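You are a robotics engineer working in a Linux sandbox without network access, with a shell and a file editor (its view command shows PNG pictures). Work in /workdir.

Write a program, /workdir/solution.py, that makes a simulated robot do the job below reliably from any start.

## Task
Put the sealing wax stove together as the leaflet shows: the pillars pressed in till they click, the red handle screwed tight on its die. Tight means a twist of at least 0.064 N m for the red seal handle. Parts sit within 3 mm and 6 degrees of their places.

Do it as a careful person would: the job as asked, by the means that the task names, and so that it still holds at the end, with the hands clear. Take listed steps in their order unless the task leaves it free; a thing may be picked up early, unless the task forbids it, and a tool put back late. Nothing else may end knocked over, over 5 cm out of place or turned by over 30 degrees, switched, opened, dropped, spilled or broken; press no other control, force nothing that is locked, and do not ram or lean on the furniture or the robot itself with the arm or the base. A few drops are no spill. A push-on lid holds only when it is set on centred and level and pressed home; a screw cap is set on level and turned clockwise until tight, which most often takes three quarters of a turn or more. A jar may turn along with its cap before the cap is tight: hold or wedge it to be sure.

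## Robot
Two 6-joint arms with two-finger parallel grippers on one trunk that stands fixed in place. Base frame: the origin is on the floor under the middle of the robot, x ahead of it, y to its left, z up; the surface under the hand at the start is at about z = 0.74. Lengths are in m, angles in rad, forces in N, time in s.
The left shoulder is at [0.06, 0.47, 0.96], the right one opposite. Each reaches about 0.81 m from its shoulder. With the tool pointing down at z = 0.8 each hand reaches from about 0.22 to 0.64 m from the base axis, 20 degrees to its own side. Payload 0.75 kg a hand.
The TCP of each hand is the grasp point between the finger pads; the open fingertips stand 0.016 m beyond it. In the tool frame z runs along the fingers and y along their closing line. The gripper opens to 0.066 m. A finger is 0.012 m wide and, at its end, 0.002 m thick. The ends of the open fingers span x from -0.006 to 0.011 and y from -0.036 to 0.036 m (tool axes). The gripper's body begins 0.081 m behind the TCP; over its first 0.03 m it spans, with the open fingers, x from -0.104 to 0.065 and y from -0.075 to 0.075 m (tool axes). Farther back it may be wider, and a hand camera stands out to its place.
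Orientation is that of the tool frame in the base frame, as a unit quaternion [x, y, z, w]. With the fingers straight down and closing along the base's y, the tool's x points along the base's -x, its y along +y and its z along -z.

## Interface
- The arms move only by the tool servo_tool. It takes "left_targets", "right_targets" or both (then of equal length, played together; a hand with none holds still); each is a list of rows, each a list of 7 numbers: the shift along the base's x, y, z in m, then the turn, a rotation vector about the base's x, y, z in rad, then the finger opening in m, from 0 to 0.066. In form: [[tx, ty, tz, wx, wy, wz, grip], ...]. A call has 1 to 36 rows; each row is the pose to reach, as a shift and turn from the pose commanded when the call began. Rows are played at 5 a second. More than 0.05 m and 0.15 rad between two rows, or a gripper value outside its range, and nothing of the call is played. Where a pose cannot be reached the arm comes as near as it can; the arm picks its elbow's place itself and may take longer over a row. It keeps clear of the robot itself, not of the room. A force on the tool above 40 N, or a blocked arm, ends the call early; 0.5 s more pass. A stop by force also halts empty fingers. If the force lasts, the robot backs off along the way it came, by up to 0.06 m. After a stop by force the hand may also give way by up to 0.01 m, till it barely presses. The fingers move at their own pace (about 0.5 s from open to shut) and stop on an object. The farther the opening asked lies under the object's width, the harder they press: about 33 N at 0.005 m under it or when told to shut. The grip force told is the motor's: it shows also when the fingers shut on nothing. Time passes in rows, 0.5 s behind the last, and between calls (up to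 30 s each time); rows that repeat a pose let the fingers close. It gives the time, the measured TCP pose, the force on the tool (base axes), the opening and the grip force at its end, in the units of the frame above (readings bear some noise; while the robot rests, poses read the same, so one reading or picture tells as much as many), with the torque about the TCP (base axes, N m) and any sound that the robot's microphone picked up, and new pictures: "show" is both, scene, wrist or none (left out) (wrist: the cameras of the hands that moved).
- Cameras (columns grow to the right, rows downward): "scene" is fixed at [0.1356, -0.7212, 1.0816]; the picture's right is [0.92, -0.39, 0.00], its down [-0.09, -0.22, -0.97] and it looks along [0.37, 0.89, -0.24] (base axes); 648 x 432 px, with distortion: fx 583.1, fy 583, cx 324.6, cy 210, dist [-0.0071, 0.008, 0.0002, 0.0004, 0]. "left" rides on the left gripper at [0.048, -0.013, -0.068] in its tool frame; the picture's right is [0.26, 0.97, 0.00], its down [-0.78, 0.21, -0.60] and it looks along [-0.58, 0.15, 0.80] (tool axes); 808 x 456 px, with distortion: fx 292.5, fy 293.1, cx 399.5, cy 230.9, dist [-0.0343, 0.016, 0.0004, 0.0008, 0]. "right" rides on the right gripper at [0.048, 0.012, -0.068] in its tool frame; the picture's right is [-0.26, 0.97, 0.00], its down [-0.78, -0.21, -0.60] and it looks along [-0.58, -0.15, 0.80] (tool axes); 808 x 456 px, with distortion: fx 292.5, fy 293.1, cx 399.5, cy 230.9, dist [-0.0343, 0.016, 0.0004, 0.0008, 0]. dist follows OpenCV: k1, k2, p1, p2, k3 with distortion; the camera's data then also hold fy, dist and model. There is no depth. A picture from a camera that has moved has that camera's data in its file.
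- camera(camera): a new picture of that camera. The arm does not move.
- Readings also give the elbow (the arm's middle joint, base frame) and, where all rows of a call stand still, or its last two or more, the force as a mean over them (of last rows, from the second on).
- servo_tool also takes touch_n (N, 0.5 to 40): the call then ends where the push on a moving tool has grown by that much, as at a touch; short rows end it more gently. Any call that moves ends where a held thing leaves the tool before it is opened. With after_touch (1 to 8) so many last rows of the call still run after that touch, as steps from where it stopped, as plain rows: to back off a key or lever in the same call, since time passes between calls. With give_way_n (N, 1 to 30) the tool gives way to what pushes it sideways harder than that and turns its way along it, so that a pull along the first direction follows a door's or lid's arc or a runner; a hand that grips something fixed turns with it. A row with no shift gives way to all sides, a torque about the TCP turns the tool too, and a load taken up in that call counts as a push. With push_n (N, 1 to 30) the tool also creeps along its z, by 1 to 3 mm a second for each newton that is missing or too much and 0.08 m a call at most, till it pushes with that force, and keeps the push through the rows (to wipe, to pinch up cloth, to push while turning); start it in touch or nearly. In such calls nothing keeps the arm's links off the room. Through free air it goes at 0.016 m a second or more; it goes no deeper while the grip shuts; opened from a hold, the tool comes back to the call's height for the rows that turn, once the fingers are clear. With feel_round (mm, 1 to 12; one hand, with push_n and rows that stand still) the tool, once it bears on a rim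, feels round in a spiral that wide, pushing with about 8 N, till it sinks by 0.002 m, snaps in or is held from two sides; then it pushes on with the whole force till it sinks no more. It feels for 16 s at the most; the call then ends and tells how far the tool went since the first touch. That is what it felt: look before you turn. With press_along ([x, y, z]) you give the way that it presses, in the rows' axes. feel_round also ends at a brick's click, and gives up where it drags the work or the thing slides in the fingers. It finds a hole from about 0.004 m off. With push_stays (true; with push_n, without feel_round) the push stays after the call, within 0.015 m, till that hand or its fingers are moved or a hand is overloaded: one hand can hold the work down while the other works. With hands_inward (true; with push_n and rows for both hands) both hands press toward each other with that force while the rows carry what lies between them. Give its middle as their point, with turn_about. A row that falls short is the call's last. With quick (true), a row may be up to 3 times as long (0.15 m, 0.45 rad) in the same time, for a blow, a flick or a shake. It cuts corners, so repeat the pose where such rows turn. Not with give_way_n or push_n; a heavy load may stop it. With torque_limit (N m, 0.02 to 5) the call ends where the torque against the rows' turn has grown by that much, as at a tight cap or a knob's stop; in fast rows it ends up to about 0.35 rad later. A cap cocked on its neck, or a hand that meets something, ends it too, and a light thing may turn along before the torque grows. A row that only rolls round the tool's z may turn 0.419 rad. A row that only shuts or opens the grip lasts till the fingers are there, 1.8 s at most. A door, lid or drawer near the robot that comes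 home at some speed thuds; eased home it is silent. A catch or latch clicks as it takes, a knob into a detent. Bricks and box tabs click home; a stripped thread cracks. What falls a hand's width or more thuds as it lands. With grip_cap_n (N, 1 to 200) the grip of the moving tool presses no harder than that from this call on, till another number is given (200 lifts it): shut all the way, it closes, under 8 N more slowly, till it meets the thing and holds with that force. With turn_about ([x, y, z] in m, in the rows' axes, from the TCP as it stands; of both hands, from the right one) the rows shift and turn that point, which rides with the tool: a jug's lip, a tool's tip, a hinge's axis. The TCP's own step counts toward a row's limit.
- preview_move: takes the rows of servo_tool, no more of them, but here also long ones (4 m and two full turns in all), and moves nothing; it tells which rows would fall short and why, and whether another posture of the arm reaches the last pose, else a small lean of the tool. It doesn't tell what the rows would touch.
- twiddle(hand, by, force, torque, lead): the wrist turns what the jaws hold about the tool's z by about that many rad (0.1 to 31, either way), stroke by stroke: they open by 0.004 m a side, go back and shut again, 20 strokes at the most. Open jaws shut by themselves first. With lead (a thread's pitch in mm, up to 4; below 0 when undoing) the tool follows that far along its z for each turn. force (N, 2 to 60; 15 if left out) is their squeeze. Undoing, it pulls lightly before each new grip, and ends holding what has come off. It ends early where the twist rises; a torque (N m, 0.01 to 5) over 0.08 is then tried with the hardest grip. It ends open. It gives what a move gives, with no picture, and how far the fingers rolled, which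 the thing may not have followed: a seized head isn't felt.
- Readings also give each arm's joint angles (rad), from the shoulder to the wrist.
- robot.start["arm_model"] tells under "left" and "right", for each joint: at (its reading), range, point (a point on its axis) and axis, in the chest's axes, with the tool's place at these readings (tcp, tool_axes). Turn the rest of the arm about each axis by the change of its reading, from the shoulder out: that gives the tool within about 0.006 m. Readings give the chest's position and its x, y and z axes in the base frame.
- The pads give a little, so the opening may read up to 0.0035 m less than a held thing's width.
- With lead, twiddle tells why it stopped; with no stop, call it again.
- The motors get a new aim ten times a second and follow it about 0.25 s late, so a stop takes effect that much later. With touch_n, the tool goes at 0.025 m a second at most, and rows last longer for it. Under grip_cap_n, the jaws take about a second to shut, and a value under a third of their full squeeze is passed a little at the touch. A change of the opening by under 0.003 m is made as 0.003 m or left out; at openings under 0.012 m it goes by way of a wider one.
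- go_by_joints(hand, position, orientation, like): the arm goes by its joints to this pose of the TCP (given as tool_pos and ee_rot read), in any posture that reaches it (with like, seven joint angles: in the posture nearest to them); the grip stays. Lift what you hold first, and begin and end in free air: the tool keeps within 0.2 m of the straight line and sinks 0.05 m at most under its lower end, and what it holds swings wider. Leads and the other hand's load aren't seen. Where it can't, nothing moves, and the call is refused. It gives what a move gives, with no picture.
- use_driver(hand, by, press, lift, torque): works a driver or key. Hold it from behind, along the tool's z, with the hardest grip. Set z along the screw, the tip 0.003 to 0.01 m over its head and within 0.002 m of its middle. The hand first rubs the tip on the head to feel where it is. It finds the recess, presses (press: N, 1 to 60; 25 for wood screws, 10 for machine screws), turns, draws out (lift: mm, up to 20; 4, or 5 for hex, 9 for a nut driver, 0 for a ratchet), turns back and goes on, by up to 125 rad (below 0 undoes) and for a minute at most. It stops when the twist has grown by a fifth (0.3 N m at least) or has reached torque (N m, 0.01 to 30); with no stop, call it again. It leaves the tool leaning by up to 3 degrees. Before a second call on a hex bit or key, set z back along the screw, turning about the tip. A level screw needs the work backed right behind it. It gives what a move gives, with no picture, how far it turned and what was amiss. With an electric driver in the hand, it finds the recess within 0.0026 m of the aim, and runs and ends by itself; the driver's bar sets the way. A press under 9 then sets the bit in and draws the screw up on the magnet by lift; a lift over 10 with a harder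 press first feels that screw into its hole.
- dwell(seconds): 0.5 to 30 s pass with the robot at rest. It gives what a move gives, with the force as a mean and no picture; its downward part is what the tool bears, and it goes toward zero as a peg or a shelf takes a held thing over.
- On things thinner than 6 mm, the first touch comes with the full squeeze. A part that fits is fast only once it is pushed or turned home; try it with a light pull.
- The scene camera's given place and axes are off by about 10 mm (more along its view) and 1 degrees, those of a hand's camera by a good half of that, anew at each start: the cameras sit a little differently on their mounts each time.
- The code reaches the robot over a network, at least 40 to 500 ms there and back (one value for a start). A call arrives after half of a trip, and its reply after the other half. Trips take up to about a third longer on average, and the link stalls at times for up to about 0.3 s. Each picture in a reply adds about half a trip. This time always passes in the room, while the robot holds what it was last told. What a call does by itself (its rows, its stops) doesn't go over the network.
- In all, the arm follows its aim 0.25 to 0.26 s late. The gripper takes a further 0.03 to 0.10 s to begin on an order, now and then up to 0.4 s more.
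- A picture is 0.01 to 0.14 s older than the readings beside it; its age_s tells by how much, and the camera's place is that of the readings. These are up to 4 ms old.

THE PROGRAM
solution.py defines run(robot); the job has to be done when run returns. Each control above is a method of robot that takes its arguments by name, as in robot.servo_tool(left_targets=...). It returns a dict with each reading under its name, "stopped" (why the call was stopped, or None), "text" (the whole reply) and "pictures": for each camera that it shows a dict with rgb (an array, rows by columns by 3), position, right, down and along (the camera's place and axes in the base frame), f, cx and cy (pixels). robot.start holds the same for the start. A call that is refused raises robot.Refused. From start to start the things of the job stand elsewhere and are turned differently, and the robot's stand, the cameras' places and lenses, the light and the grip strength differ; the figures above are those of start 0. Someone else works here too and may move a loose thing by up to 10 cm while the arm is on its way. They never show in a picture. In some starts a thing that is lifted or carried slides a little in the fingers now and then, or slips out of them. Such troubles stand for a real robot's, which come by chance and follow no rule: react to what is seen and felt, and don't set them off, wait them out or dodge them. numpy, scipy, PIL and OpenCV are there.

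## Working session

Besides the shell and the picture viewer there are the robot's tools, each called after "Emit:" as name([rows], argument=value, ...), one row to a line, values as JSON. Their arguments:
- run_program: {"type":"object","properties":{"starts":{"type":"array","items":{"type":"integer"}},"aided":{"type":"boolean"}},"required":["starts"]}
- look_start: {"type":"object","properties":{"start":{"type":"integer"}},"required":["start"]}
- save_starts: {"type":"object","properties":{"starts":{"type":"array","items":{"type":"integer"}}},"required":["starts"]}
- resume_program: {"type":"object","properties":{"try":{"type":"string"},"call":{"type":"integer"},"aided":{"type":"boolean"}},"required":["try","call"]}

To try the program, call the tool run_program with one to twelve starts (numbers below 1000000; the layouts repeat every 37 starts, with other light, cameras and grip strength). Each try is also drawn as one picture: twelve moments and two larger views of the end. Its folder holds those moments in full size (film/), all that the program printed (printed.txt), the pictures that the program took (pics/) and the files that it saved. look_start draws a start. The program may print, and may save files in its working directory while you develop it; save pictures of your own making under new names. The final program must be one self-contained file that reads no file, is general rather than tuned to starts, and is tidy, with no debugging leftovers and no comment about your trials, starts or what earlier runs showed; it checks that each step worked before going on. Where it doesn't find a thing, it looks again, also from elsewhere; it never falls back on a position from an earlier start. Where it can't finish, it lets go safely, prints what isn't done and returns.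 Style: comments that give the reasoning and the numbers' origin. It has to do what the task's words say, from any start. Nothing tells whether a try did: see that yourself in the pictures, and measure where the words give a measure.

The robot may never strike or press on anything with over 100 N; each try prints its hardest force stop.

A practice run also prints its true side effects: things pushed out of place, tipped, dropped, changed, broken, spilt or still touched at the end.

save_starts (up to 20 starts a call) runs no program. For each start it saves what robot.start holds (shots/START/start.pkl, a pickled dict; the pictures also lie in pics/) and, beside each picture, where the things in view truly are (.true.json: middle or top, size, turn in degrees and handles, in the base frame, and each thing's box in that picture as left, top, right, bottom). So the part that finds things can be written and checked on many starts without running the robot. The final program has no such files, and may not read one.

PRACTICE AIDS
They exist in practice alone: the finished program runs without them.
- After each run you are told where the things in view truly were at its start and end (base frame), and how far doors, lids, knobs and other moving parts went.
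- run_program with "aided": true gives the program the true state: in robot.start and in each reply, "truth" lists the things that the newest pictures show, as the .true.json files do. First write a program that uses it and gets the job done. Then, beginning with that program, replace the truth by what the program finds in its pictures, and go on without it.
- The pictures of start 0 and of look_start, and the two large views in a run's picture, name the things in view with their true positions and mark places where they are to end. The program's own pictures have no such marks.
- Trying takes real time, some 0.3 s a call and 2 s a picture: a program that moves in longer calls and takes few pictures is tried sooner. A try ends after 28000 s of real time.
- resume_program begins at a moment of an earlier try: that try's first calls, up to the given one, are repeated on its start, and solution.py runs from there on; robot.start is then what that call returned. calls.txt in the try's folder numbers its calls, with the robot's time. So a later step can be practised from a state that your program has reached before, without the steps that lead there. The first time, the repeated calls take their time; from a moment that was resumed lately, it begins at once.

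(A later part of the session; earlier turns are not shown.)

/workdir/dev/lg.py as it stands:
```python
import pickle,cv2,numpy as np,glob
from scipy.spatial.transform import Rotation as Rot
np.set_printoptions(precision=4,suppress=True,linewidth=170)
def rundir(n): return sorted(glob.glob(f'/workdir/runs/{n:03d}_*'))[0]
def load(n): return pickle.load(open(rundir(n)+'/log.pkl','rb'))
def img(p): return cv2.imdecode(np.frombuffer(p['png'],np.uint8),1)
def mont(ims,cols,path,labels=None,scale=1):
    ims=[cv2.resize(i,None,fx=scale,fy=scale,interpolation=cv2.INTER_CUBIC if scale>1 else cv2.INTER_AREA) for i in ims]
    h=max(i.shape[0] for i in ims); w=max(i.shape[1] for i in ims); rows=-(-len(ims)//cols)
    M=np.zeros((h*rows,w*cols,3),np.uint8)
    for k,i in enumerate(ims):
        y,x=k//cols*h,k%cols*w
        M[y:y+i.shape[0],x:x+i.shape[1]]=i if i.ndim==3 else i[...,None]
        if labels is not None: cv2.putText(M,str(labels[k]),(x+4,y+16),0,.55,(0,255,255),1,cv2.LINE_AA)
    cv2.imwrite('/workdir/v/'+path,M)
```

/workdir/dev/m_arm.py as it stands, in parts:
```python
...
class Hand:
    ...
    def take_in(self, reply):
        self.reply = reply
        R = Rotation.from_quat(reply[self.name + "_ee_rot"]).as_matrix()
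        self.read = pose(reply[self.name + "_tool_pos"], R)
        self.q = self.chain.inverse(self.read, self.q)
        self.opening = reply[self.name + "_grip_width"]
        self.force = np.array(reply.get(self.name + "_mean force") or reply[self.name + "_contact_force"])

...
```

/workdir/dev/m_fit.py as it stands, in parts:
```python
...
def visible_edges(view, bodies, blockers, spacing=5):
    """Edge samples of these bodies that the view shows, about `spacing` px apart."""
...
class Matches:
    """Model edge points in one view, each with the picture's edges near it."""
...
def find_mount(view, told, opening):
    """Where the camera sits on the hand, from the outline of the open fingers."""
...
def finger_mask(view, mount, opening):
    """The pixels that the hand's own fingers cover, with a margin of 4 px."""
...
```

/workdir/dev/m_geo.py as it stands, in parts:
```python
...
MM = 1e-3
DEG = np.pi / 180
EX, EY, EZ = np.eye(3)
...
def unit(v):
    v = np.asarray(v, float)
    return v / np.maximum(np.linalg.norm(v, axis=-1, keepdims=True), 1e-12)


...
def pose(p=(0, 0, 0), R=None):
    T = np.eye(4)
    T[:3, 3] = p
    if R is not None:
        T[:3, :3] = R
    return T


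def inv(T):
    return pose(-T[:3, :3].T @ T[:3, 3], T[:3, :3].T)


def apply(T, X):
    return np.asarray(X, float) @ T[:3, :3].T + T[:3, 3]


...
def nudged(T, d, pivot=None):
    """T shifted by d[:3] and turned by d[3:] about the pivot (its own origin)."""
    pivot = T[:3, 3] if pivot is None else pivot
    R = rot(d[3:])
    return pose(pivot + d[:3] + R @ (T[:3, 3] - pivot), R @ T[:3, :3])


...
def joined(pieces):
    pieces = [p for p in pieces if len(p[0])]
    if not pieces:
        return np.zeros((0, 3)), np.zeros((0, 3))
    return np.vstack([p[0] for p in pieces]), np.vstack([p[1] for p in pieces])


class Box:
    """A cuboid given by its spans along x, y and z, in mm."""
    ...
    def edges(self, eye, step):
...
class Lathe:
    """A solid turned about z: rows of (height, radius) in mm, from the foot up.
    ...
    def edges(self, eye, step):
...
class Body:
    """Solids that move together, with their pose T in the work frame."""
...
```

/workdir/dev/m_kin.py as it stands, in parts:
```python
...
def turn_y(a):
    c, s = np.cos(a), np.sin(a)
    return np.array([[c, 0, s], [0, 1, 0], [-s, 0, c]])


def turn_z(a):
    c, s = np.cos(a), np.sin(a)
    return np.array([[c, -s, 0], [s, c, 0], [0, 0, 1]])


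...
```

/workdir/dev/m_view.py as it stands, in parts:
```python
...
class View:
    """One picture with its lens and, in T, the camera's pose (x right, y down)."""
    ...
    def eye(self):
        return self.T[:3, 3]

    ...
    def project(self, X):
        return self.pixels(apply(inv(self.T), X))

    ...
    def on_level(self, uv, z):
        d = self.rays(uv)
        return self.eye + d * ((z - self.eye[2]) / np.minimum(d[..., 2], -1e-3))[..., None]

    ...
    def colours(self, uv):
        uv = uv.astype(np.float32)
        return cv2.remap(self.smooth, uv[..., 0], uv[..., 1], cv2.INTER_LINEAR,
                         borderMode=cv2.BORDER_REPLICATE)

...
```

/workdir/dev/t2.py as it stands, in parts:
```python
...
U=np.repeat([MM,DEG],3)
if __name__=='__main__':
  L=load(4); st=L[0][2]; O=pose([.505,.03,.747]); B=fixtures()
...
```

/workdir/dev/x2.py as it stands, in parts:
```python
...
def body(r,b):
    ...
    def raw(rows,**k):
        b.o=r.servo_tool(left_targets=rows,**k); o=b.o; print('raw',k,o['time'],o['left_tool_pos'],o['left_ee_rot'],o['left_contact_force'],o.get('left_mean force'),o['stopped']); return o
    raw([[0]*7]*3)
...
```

View /workdir/runs/006_start2/film.png

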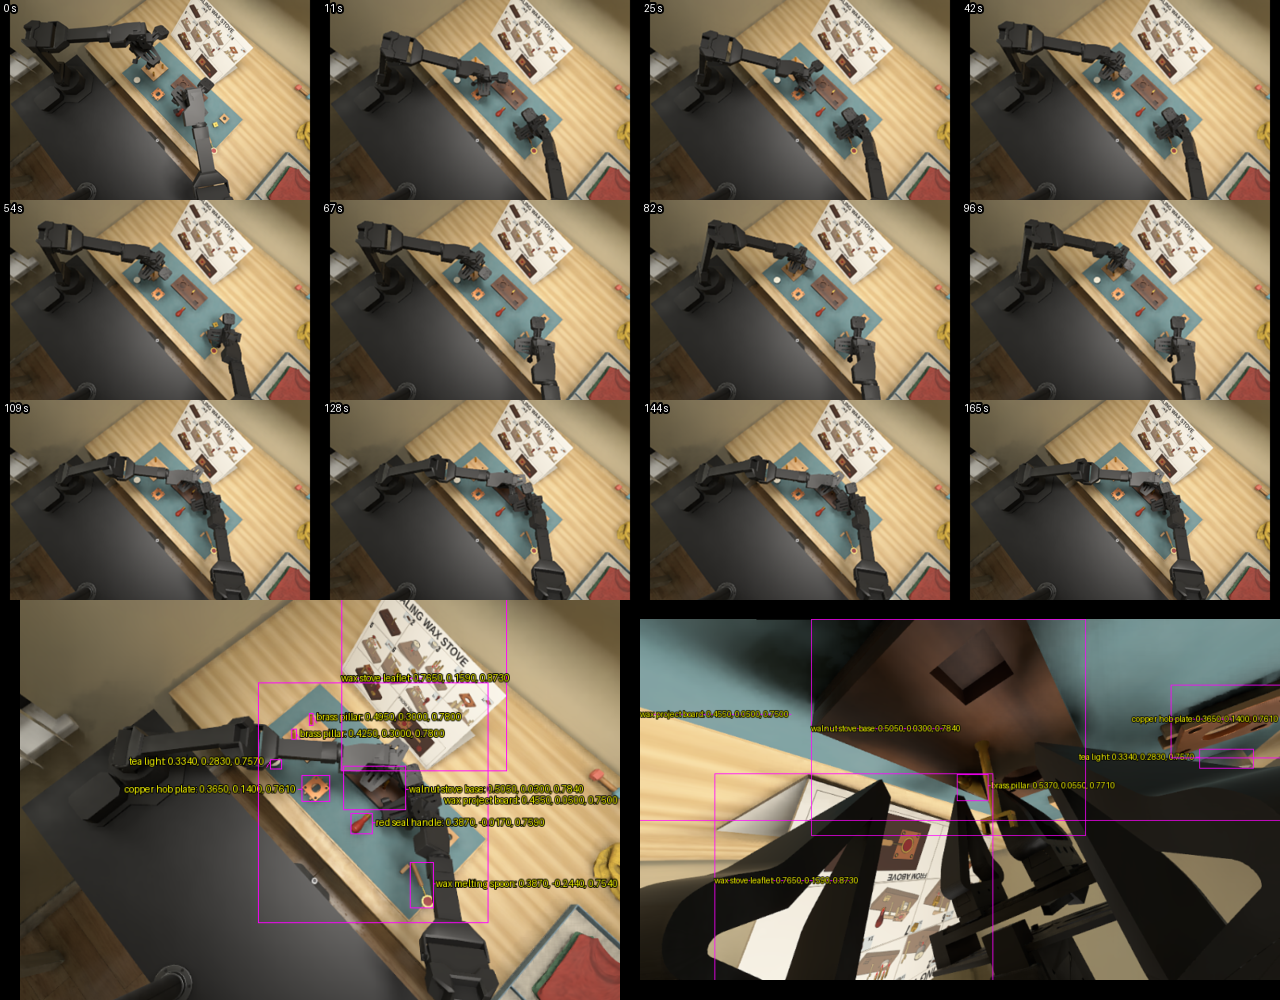

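```bash
cd /workdir/dev; cat >> lg.py <<'E'
def pic(L,k,h=None):
    P=L[k][2]['pictures']; return img(P[h or next(iter(P))])
def gam(i,g=.6): return (255*(i/255.)**g).astype(np.uint8)
def sheet(n,ks,cols,name,scale=1,g=.7):
    L=load(n); mont([gam(pic(L,k),g) for k in ks],cols,name,ks,scale)
E
python - <<'E'
from lg import *
sheet(6,[11,14,17,20,23,26],2,'a.png',1,.55)
sheet(6,[29,32,35,38,41,16,56,60],2,'b.png',1)
E
```

```text
(no output)
```

View /workdir/v/a.png

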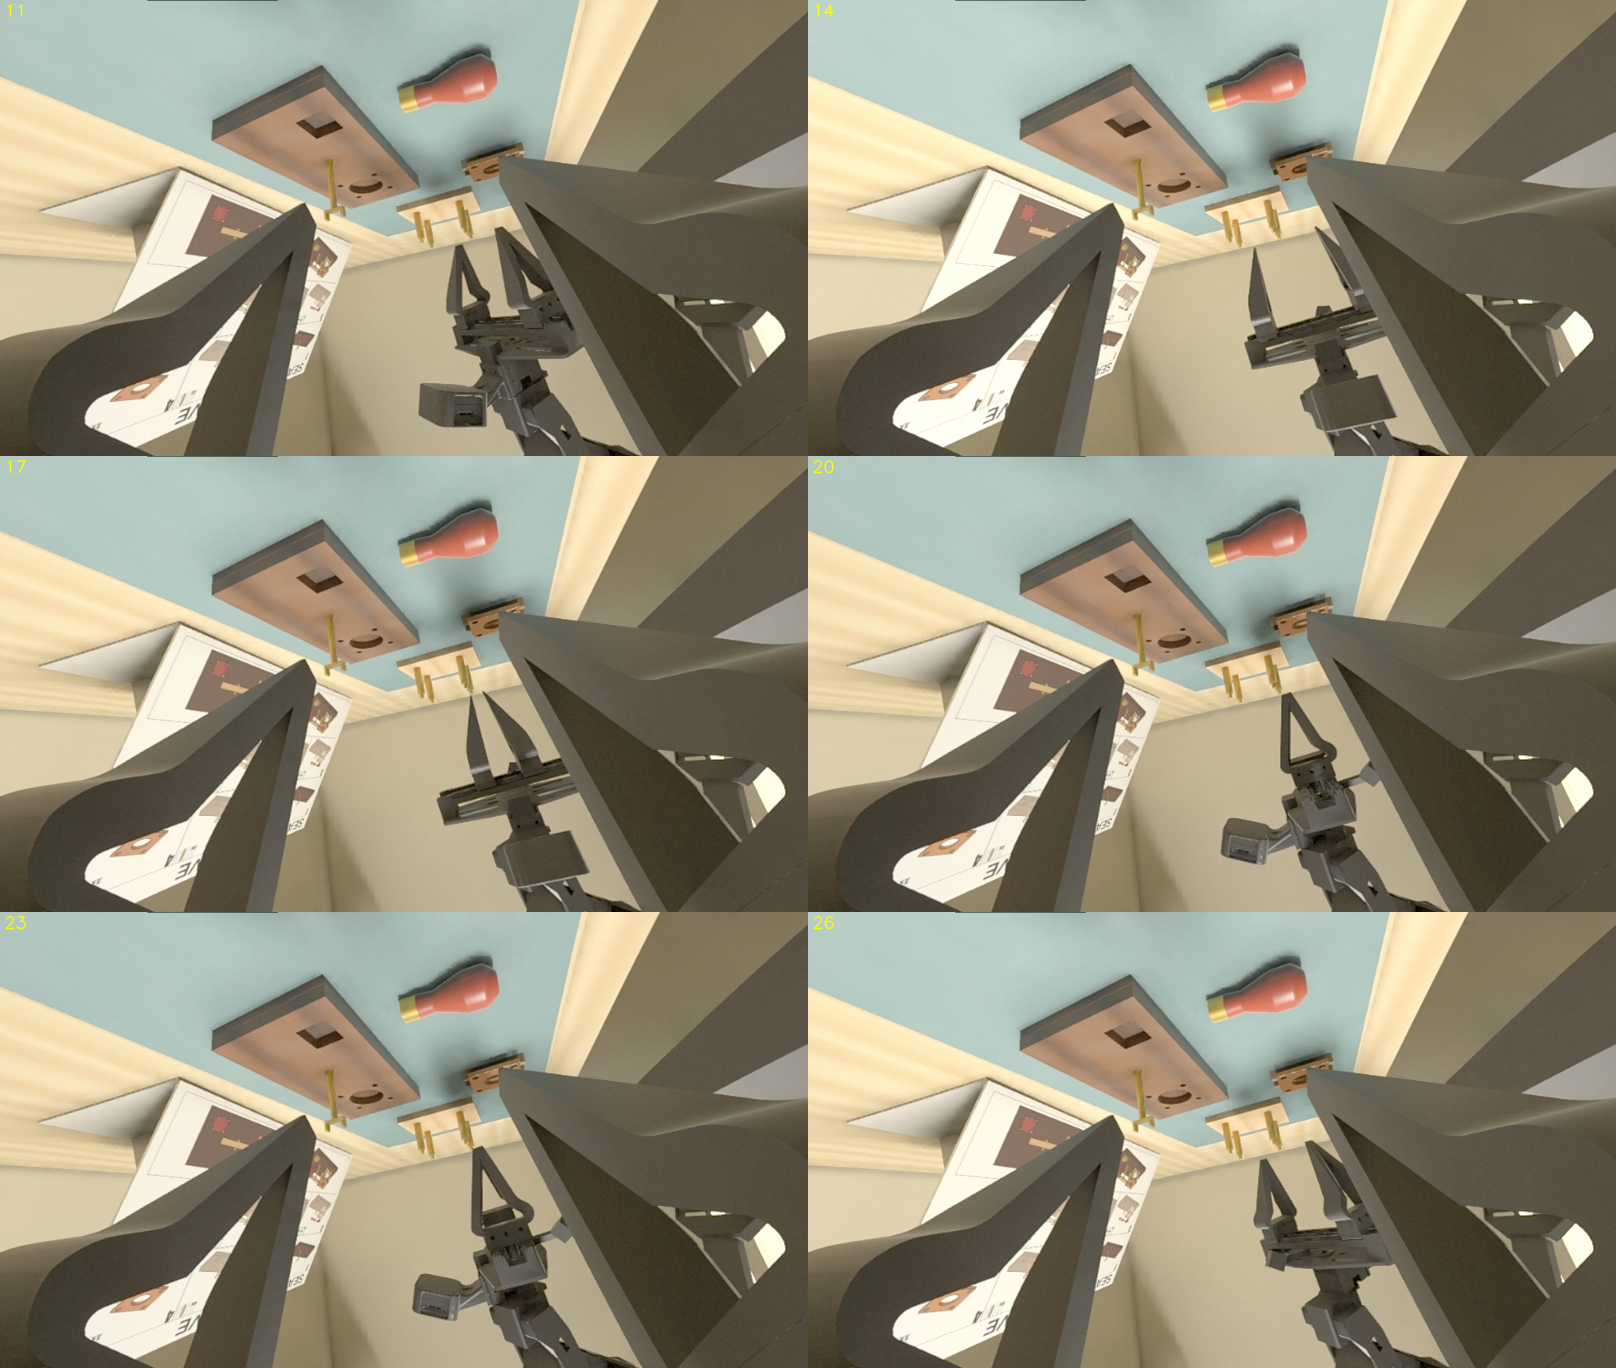

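View /workdir/v/b.png

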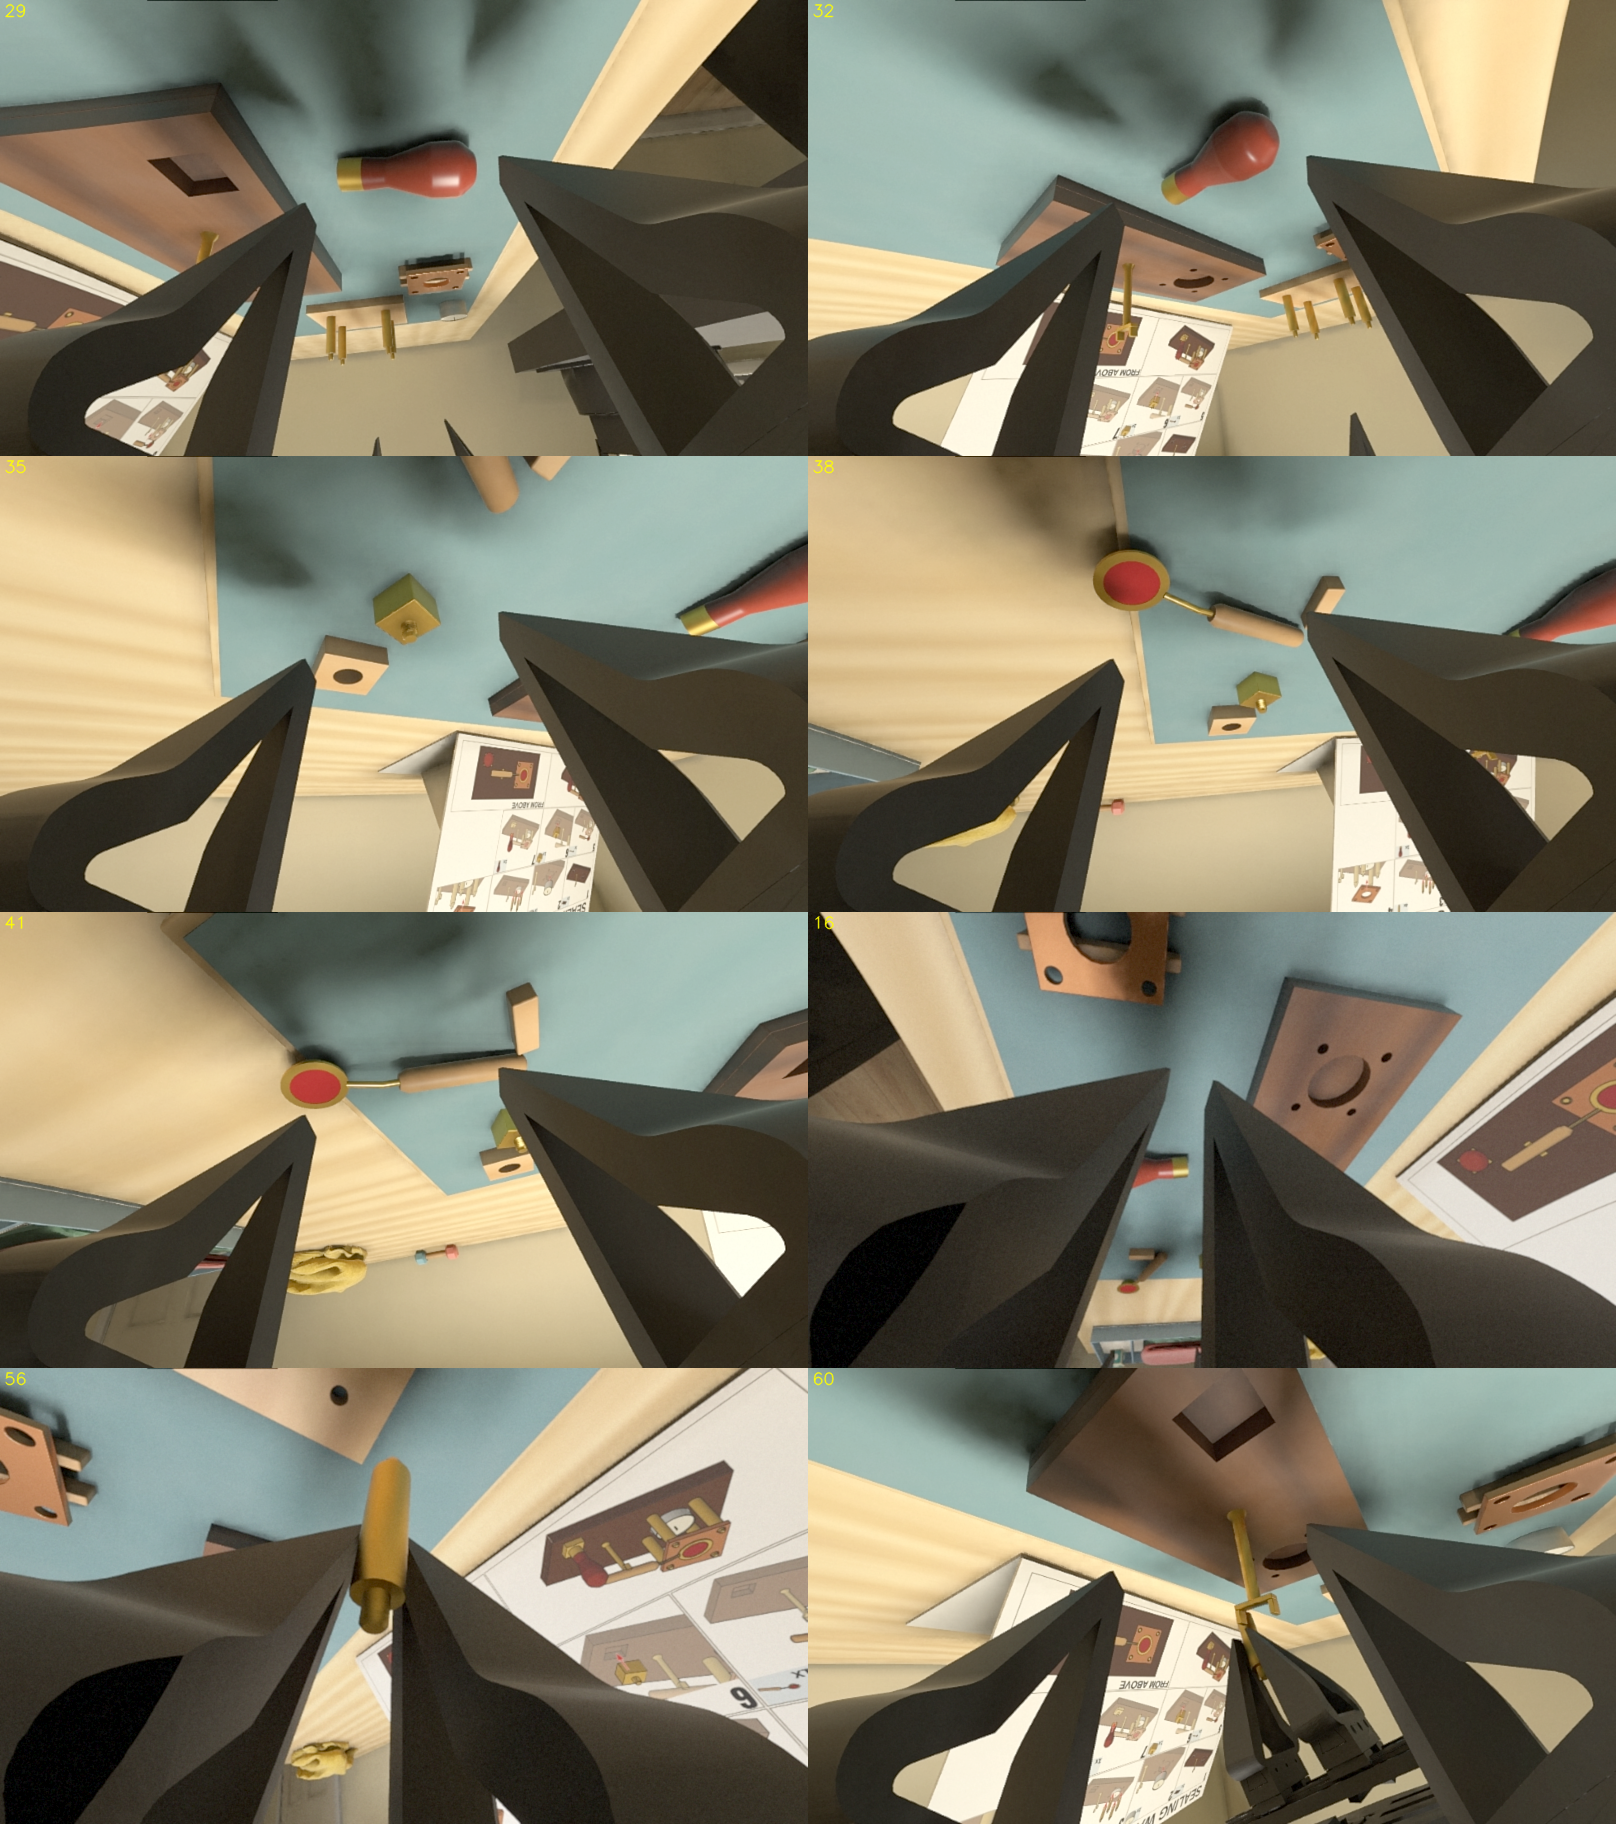

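```bash
cd /workdir/dev; cat > o1.py <<'E'
from lg import *
from m_arm import *
U6=np.repeat([MM,DEG],3)
def VV(L,k):
    P=L[k][2]['pictures']; p=dict(P[next(iter(P))]); p['rgb']=img(p)[:,:,::-1]; v=View(p)
    if 'cam' in L[k][3]: v.T=L[k][3]['cam']
    return v
def plane(v,T,ex,ey,x,y,s=5,g=10,c=(0,0,0),gm=.5):
    xs=np.arange(x[0],x[1],1/s); ys=np.arange(y[0],y[1],1/s)
    X=apply(T,(np.array(c)+xs[None,:,None]*ex+ys[:,None,None]*ey)*MM)
    im=(255*(v.colours(v.project(X))[:,:,::-1].clip(0,255)/255)**gm).astype(np.uint8).copy()
    for a in range(-400,400,g):
        for b in range(-400,400,g):
            if x[0]<a<x[1] and y[0]<b<y[1]: cv2.circle(im,(int((a-x[0])*s),int((b-y[0])*s)),1,(0,255,255),-1)
        if a%(2*g)==0:
            if x[0]<a<x[1]: cv2.putText(im,str(a),(int((a-x[0])*s)-8,12),0,.4,(0,0,255))
            if y[0]<a<y[1]: cv2.putText(im,str(a),(0,int((a-y[0])*s)+4),0,.4,(0,0,255))
    return im
def draw(v,bodies,blockers=(),z=1,box=None,g=.7,col=(0,255,255),pts=None):
    im=gam(v.rgb[:,:,::-1],g); x0,y0,x1,y1=box or (0,0,v.width,v.height)
    M=np.float32([[z,0,-x0*z],[0,z,-y0*z]]); im=cv2.warpAffine(im,M,(int((x1-x0)*z),int((y1-y0)*z)),flags=cv2.INTER_CUBIC)
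    X=visible_edges(v,bodies,blockers,3)[0] if bodies else np.zeros((0,3))
    if pts is not None: X=np.vstack([X,pts])
    for u in (v.project(X)-(x0,y0))*z: cv2.circle(im,(int(round(u[0])),int(round(u[1]))),1 if z>2 else 0,col,-1)
    return im
def around(v,p,r):
    u=v.project(np.array(p,float)); return (int(u[0]-r),int(u[1]-r),int(u[0]-r)+2*r,int(u[1]-r)+2*r)
if __name__=='__main__':
    L=load(6); ims=[]
    for k,ex,c in((20,EX,(0,0,0)),(17,EY,(0,0,0))):
        v=VV(L,k); T=L[k][3]['other']; print(apply(inv(T),v.eye)/MM)
        ims.append(plane(v,T,ex,EZ,(-115,85),(-200,30),4,c=c))
    mont(ims,2,'a.png')
E
python o1.py
```

```text
[ -10.7899 -324.7474   -6.3187]
[-322.9636   11.4238   -6.268 ]
```

View /workdir/v/a.png

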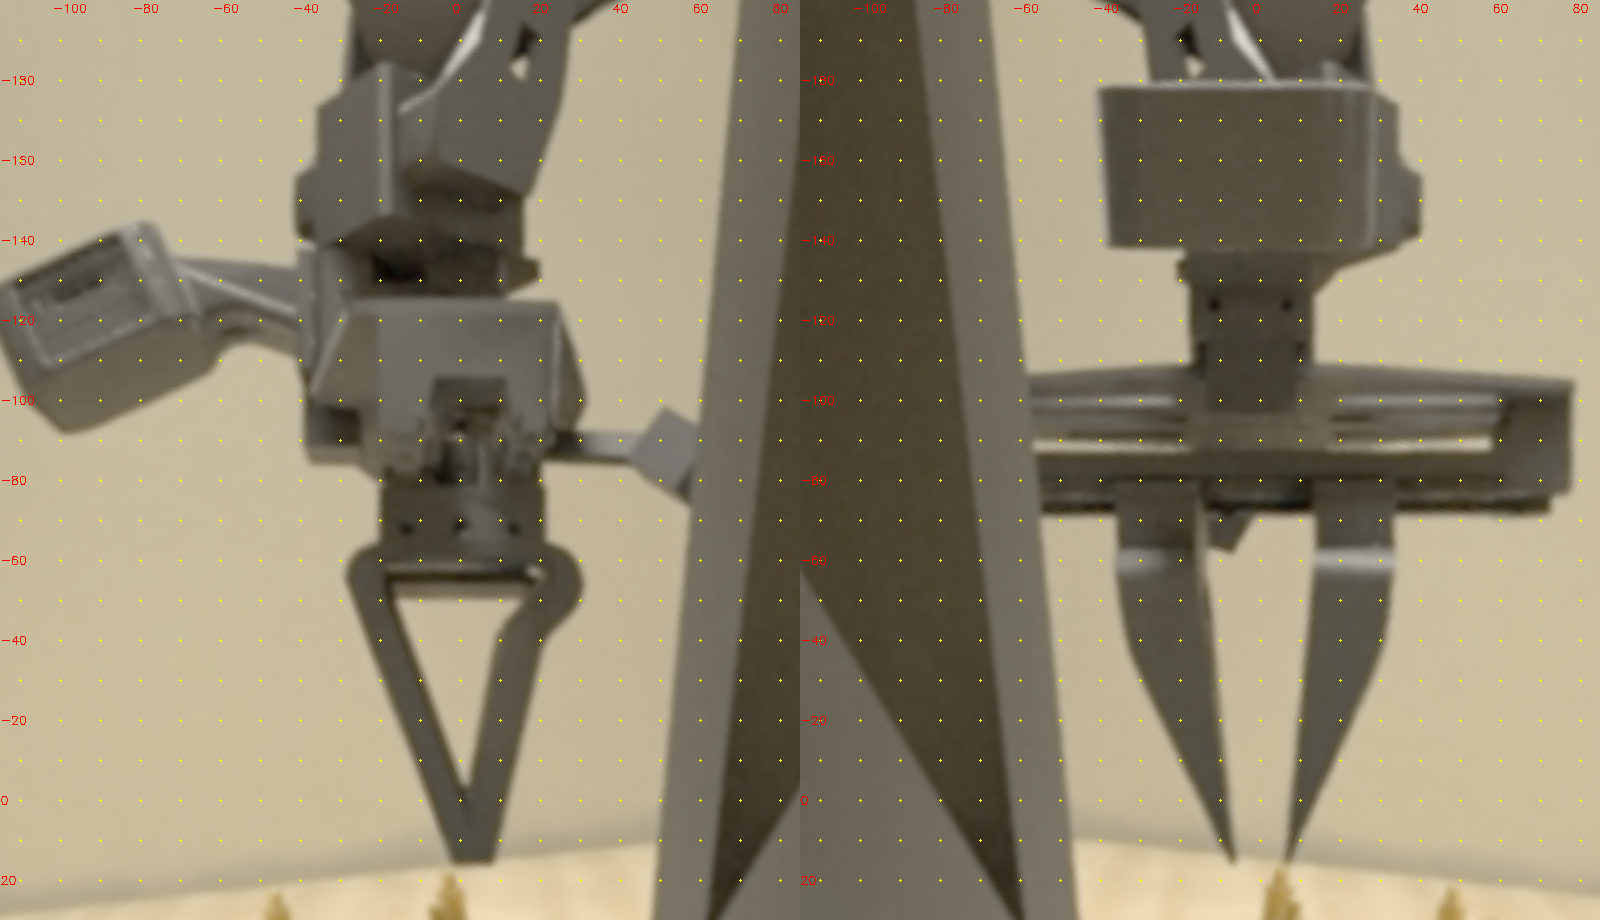

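```bash
cd /workdir/dev; cat > o2.py <<'E'
from o1 import *
from scipy.optimize import least_squares
from scipy.spatial import cKDTree
O=pose([.505,.03,.747])
L4=load(4); T4=pickle.load(open('T4b.pkl','rb')); L6=load(6)
def mounts(L):
    M={}
    for h in('left','right'):
        st=L[0][2]; p=dict(st['pictures'][h]); p['rgb']=img(p)[:,:,::-1]; v=View(p)
        M[h]=find_mount(v,inv(pose(st[h+'_tool_pos'],Rot.from_quat(st[h+'_ee_rot']).as_matrix()))@v.told,.066)[0]
    return M
M=mounts(L4)
def V4(k):
    h='left' if 'left_targets' in L4[k][1] else 'right'
    p=dict(L4[k][2]['pictures'][h]); p['rgb']=img(p)[:,:,::-1]; v=View(p); v.T=T4[k].copy(); v.hidden=finger_mask(v,M[h],.066); v.k=k; return v
def V6(k):
    v=VV(L6,k); v.T=inv(O)@v.T; v.hidden=finger_mask(v,M[L6[k][3]['hand']],.066); v.k=600+k; return v
def shapefit(views,make,p0,sig,reaches=(8,5,3,2,2),blockers=(),camsig=(.3,.1)):
    names=list(p0); p0=np.array([p0[n] for n in names],float); s=np.array([sig.get(n,3) for n in names]); n=len(p0)
    T0=[v.T.copy() for v in views]; x=np.r_[p0,np.zeros(6*len(views))]; cs=np.tile(np.repeat(camsig,3),len(views))
    def setup(x):
        B=make(dict(zip(names,x[:n])))
        for i,v in enumerate(views): v.T=nudged(T0[i],x[n+6*i:n+6*i+6]*U6,B[0].T[:3,3])
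        return B
    for reach in reaches:
        B=setup(x); obs=[]
        for v in views:
            X,T=visible_edges(v,B,blockers,3)
            if len(X)<5: obs.append(None); continue
            m=Matches(v,X,T,reach); w=m.trust/(1+(m.offset/(.5*reach))**2)**2; b=w.argmax(1); i=np.arange(len(b)); ok=w[i,b]>.05
            obs.append((m.uv[ok]+m.normal[ok]*m.offset[i,b][ok,None],m.normal[ok],np.sqrt(m.trust[i,b][ok]),m.uv[ok]))
        def res(x):
            B=setup(x); r=[]
            for v,o in zip(views,obs):
                if o is None: continue
                X,T=joined([b.edges(v.eye,.0007) for b in B]); uv=v.project(X); t=unit(v.project(X+1e-4*T)-uv); nn=np.c_[-t[:,1],t[:,0]]
                f=lambda n:np.c_[n[:,0]**2-n[:,1]**2,2*n[:,0]*n[:,1]]*6
                j=cKDTree(np.c_[uv,f(nn)]).query(np.c_[o[3],f(o[1])])[1]
                r.append(((o[0]-uv[j])*nn[j]).sum(1)*np.sign((nn[j]*o[1]).sum(1))*o[2])
            return np.concatenate(r)
        for it in range(2):
            r=res(x); J=np.array([(res(x+.05*e)-r)/.05 for e in np.eye(len(x))]).T; J[np.abs(J)>30]=0
            w=1/(1+(r/(.3*reach))**2)/3; P=np.diag(1/np.r_[s,cs]**2)
            H=(J.T*w)@J+P; x=x-np.linalg.solve(H,(J.T*w)@r+P@(x-np.r_[p0,0*cs]))
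    print('med res %.2f'%np.median(np.abs(r)),len(r),' '.join('%s=%.2f(%.2f)'%a for a in zip(names,x,np.sqrt(np.diag(np.linalg.inv(H))))))
    return setup(x),dict(zip(names,x))
def lying(p,pre=''): return pose(np.array([p['x'],p['y'],p['z']])*MM,turn_z(p['yaw']*DEG)@turn_y(p['tilt']*DEG))
def show(views,B,c,r,z,name,cols=4,blockers=()):
    mont([draw(v,B,blockers,z,around(v,c,r)) for v in views],cols,name,[v.k for v in views])
if __name__=='__main__':
    print(sorted(T4))
    vs=[V6(k) for k in(11,29,32)]+[V4(k) for k in (42,43,44,45,46) if k in T4]
    def make(p): return [Body('h',[Lathe([(0,p['r0']),(p['z1'],p['r0']),(p['z2'],p['r2']),(p['z3'],p['r3']),(p['z4'],p['r4']),(p['z5'],p['r5']),(p['z6'],p['r6'])],rims=(0,1))],lying(p))]
    p=dict(x=-118+34*.39,y=-49+34*.92,z=8,yaw=67+180,tilt=83,r0=8,z1=10,z2=21,r2=7,z3=41,r3=13,z4=57,r4=14,z5=65,r5=10,z6=68,r6=4)
    B,p=shapefit(vs,make,p,dict(x=8,y=8,yaw=10),(14,10,6,4,3,2,2))
    show(vs,B,B[0].T[:3,3]+B[0].T[:3,2]*.034,100,2,'a.png')
E
time python o2.py
```

```text
[12, 13, 14, 15, 16, 17, 18, 19, 20, 21, 22, 23, 24, 25, 26, 27, 29, 30, 31, 32, 33, 34, 35, 36, 37, 38, 40, 41, 42, 43, 44, 45, 46, 48, 50, 51, 52, 53, 54, 55, 56]
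med res 0.34 276 x=-103.10(0.56) y=-18.97(0.78) z=5.20(0.85) yaw=242.86(0.49) tilt=79.69(0.99) r0=7.66(0.39) z1=8.60(0.92) z2=24.48(1.45) r2=7.18(0.49) z3=38.83(1.23) r3=14.27(0.30) z4=57.32(2.28) r4=13.06(0.50) z5=65.11(2.82) r5=10.20(1.12) z6=68.33(1.00) r6=9.00(0.52)
real	0m12.585s
user	0m13.353s
sys	0m0.491s
```

View /workdir/v/a.png

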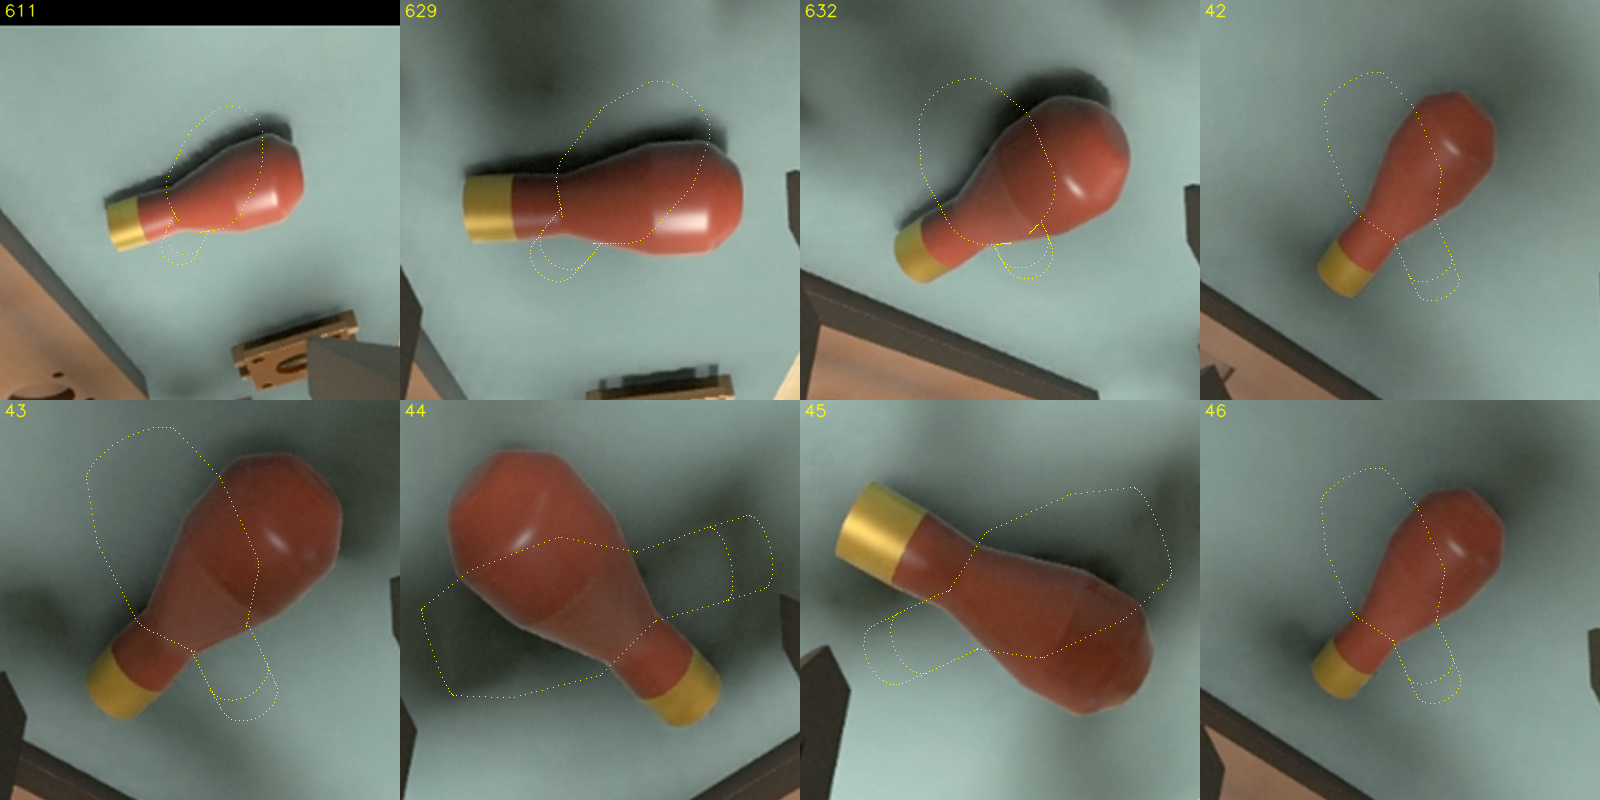

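```bash
cd /workdir/dev; cat > o3.py <<'E'
from o2 import *
v=V6(29); a=v.on_level(np.array([338,174.]),.008)/MM; b=v.on_level(np.array([476,170.]),.015)/MM; print(a,b); yaw=np.arctan2(*(b-a)[1::-1])/DEG
vs=[V6(k) for k in(11,29,32)]+[V4(k) for k in (42,43,44,45,46) if k in T4]
def make(p): return [Body('h',[Lathe([(0,p['r0']),(p['z1'],p['r0']),(p['z2'],p['r2']),(p['z3'],p['r3']),(p['z4'],p['r4']),(p['z5'],p['r5'])],rims=(0,1))],lying(p))]
p=dict(x=a[0],y=a[1],z=8,yaw=yaw,tilt=83,r0=8,z1=12,z2=24,r2=7,z3=46,r3=13,z4=59,r4=14,z5=68,r5=7)
B,p=shapefit(vs,make,p,dict(x=8,y=8,yaw=10),(14,10,6,4,3,2,2))
ims=[draw(v,B,(),2,around(v,B[0].T[:3,3]+B[0].T[:3,2]*.034,100)) for v in vs]
vs=[V6(35)]+[V4(k) for k in(38,48,50,51,52) ]
def make(p): return [Body('d',[Box((-p['w'],p['w']),(-p['w'],p['w']),(0,p['h'])),Lathe([(p['h'],p['r']),(p['z1'],p['r']),(p['z2'],p['r2'])],rims=(2,))],pose(np.array([p['x'],p['y'],0])*MM,turn_z(p['yaw']*DEG)))]
B,p=shapefit(vs,make,dict(x=-31,y=-229,yaw=-25,w=12,h=18,r=4,z1=25,z2=27,r2=3),{},(6,4,3,2,2))
ims+=[draw(v,B,(),4,around(v,B[0].T[:3,3]+B[0].T[:3,2]*.012,50)) for v in vs[:4]]
vs=[V4(k) for k in(12,13,54,55,56) ]
def make(p): return [Body('d',[Lathe([(0,p['r0']),(p['h'],p['r'])])],pose(np.array([p['x'],p['y'],0])*MM))]
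B,p=shapefit(vs,make,dict(x=-171,y=253,r0=19,r=19,h=16),{},(6,4,3,2,2))
ims+=[draw(v,B,(),3,around(v,B[0].T[:3,3]+B[0].T[:3,2]*.012,66)) for v in vs[:4]]
mont(ims,4,'a.png')
E
time python o3.py
```

```text
[-83.3159 -48.7794   8.    ] [-153.736   -47.3105   15.    ]
med res 0.25 1213 x=-84.69(0.20) y=-47.91(0.18) z=8.00(0.31) yaw=182.33(0.14) tilt=82.24(0.26) r0=8.30(0.07) z1=12.10(0.15) z2=24.63(0.58) r2=7.24(0.13) z3=46.61(0.60) r3=13.41(0.13) z4=60.04(0.31) r4=13.24(0.13) z5=67.68(0.23) r5=6.62(0.27)
med res 0.26 921 x=-31.00(0.13) y=-228.94(0.15) yaw=-25.05(0.30) w=11.77(0.05) h=17.64(0.21) r=3.96(0.07) z1=25.51(0.41) z2=27.01(0.29) r2=2.88(0.11)
med res 0.36 363 x=-170.83(0.21) y=252.86(0.22) r0=18.80(0.22) r=19.23(0.11) h=19.87(0.81)
real	0m15.244s
user	0m17.017s
sys	0m0.541s
```

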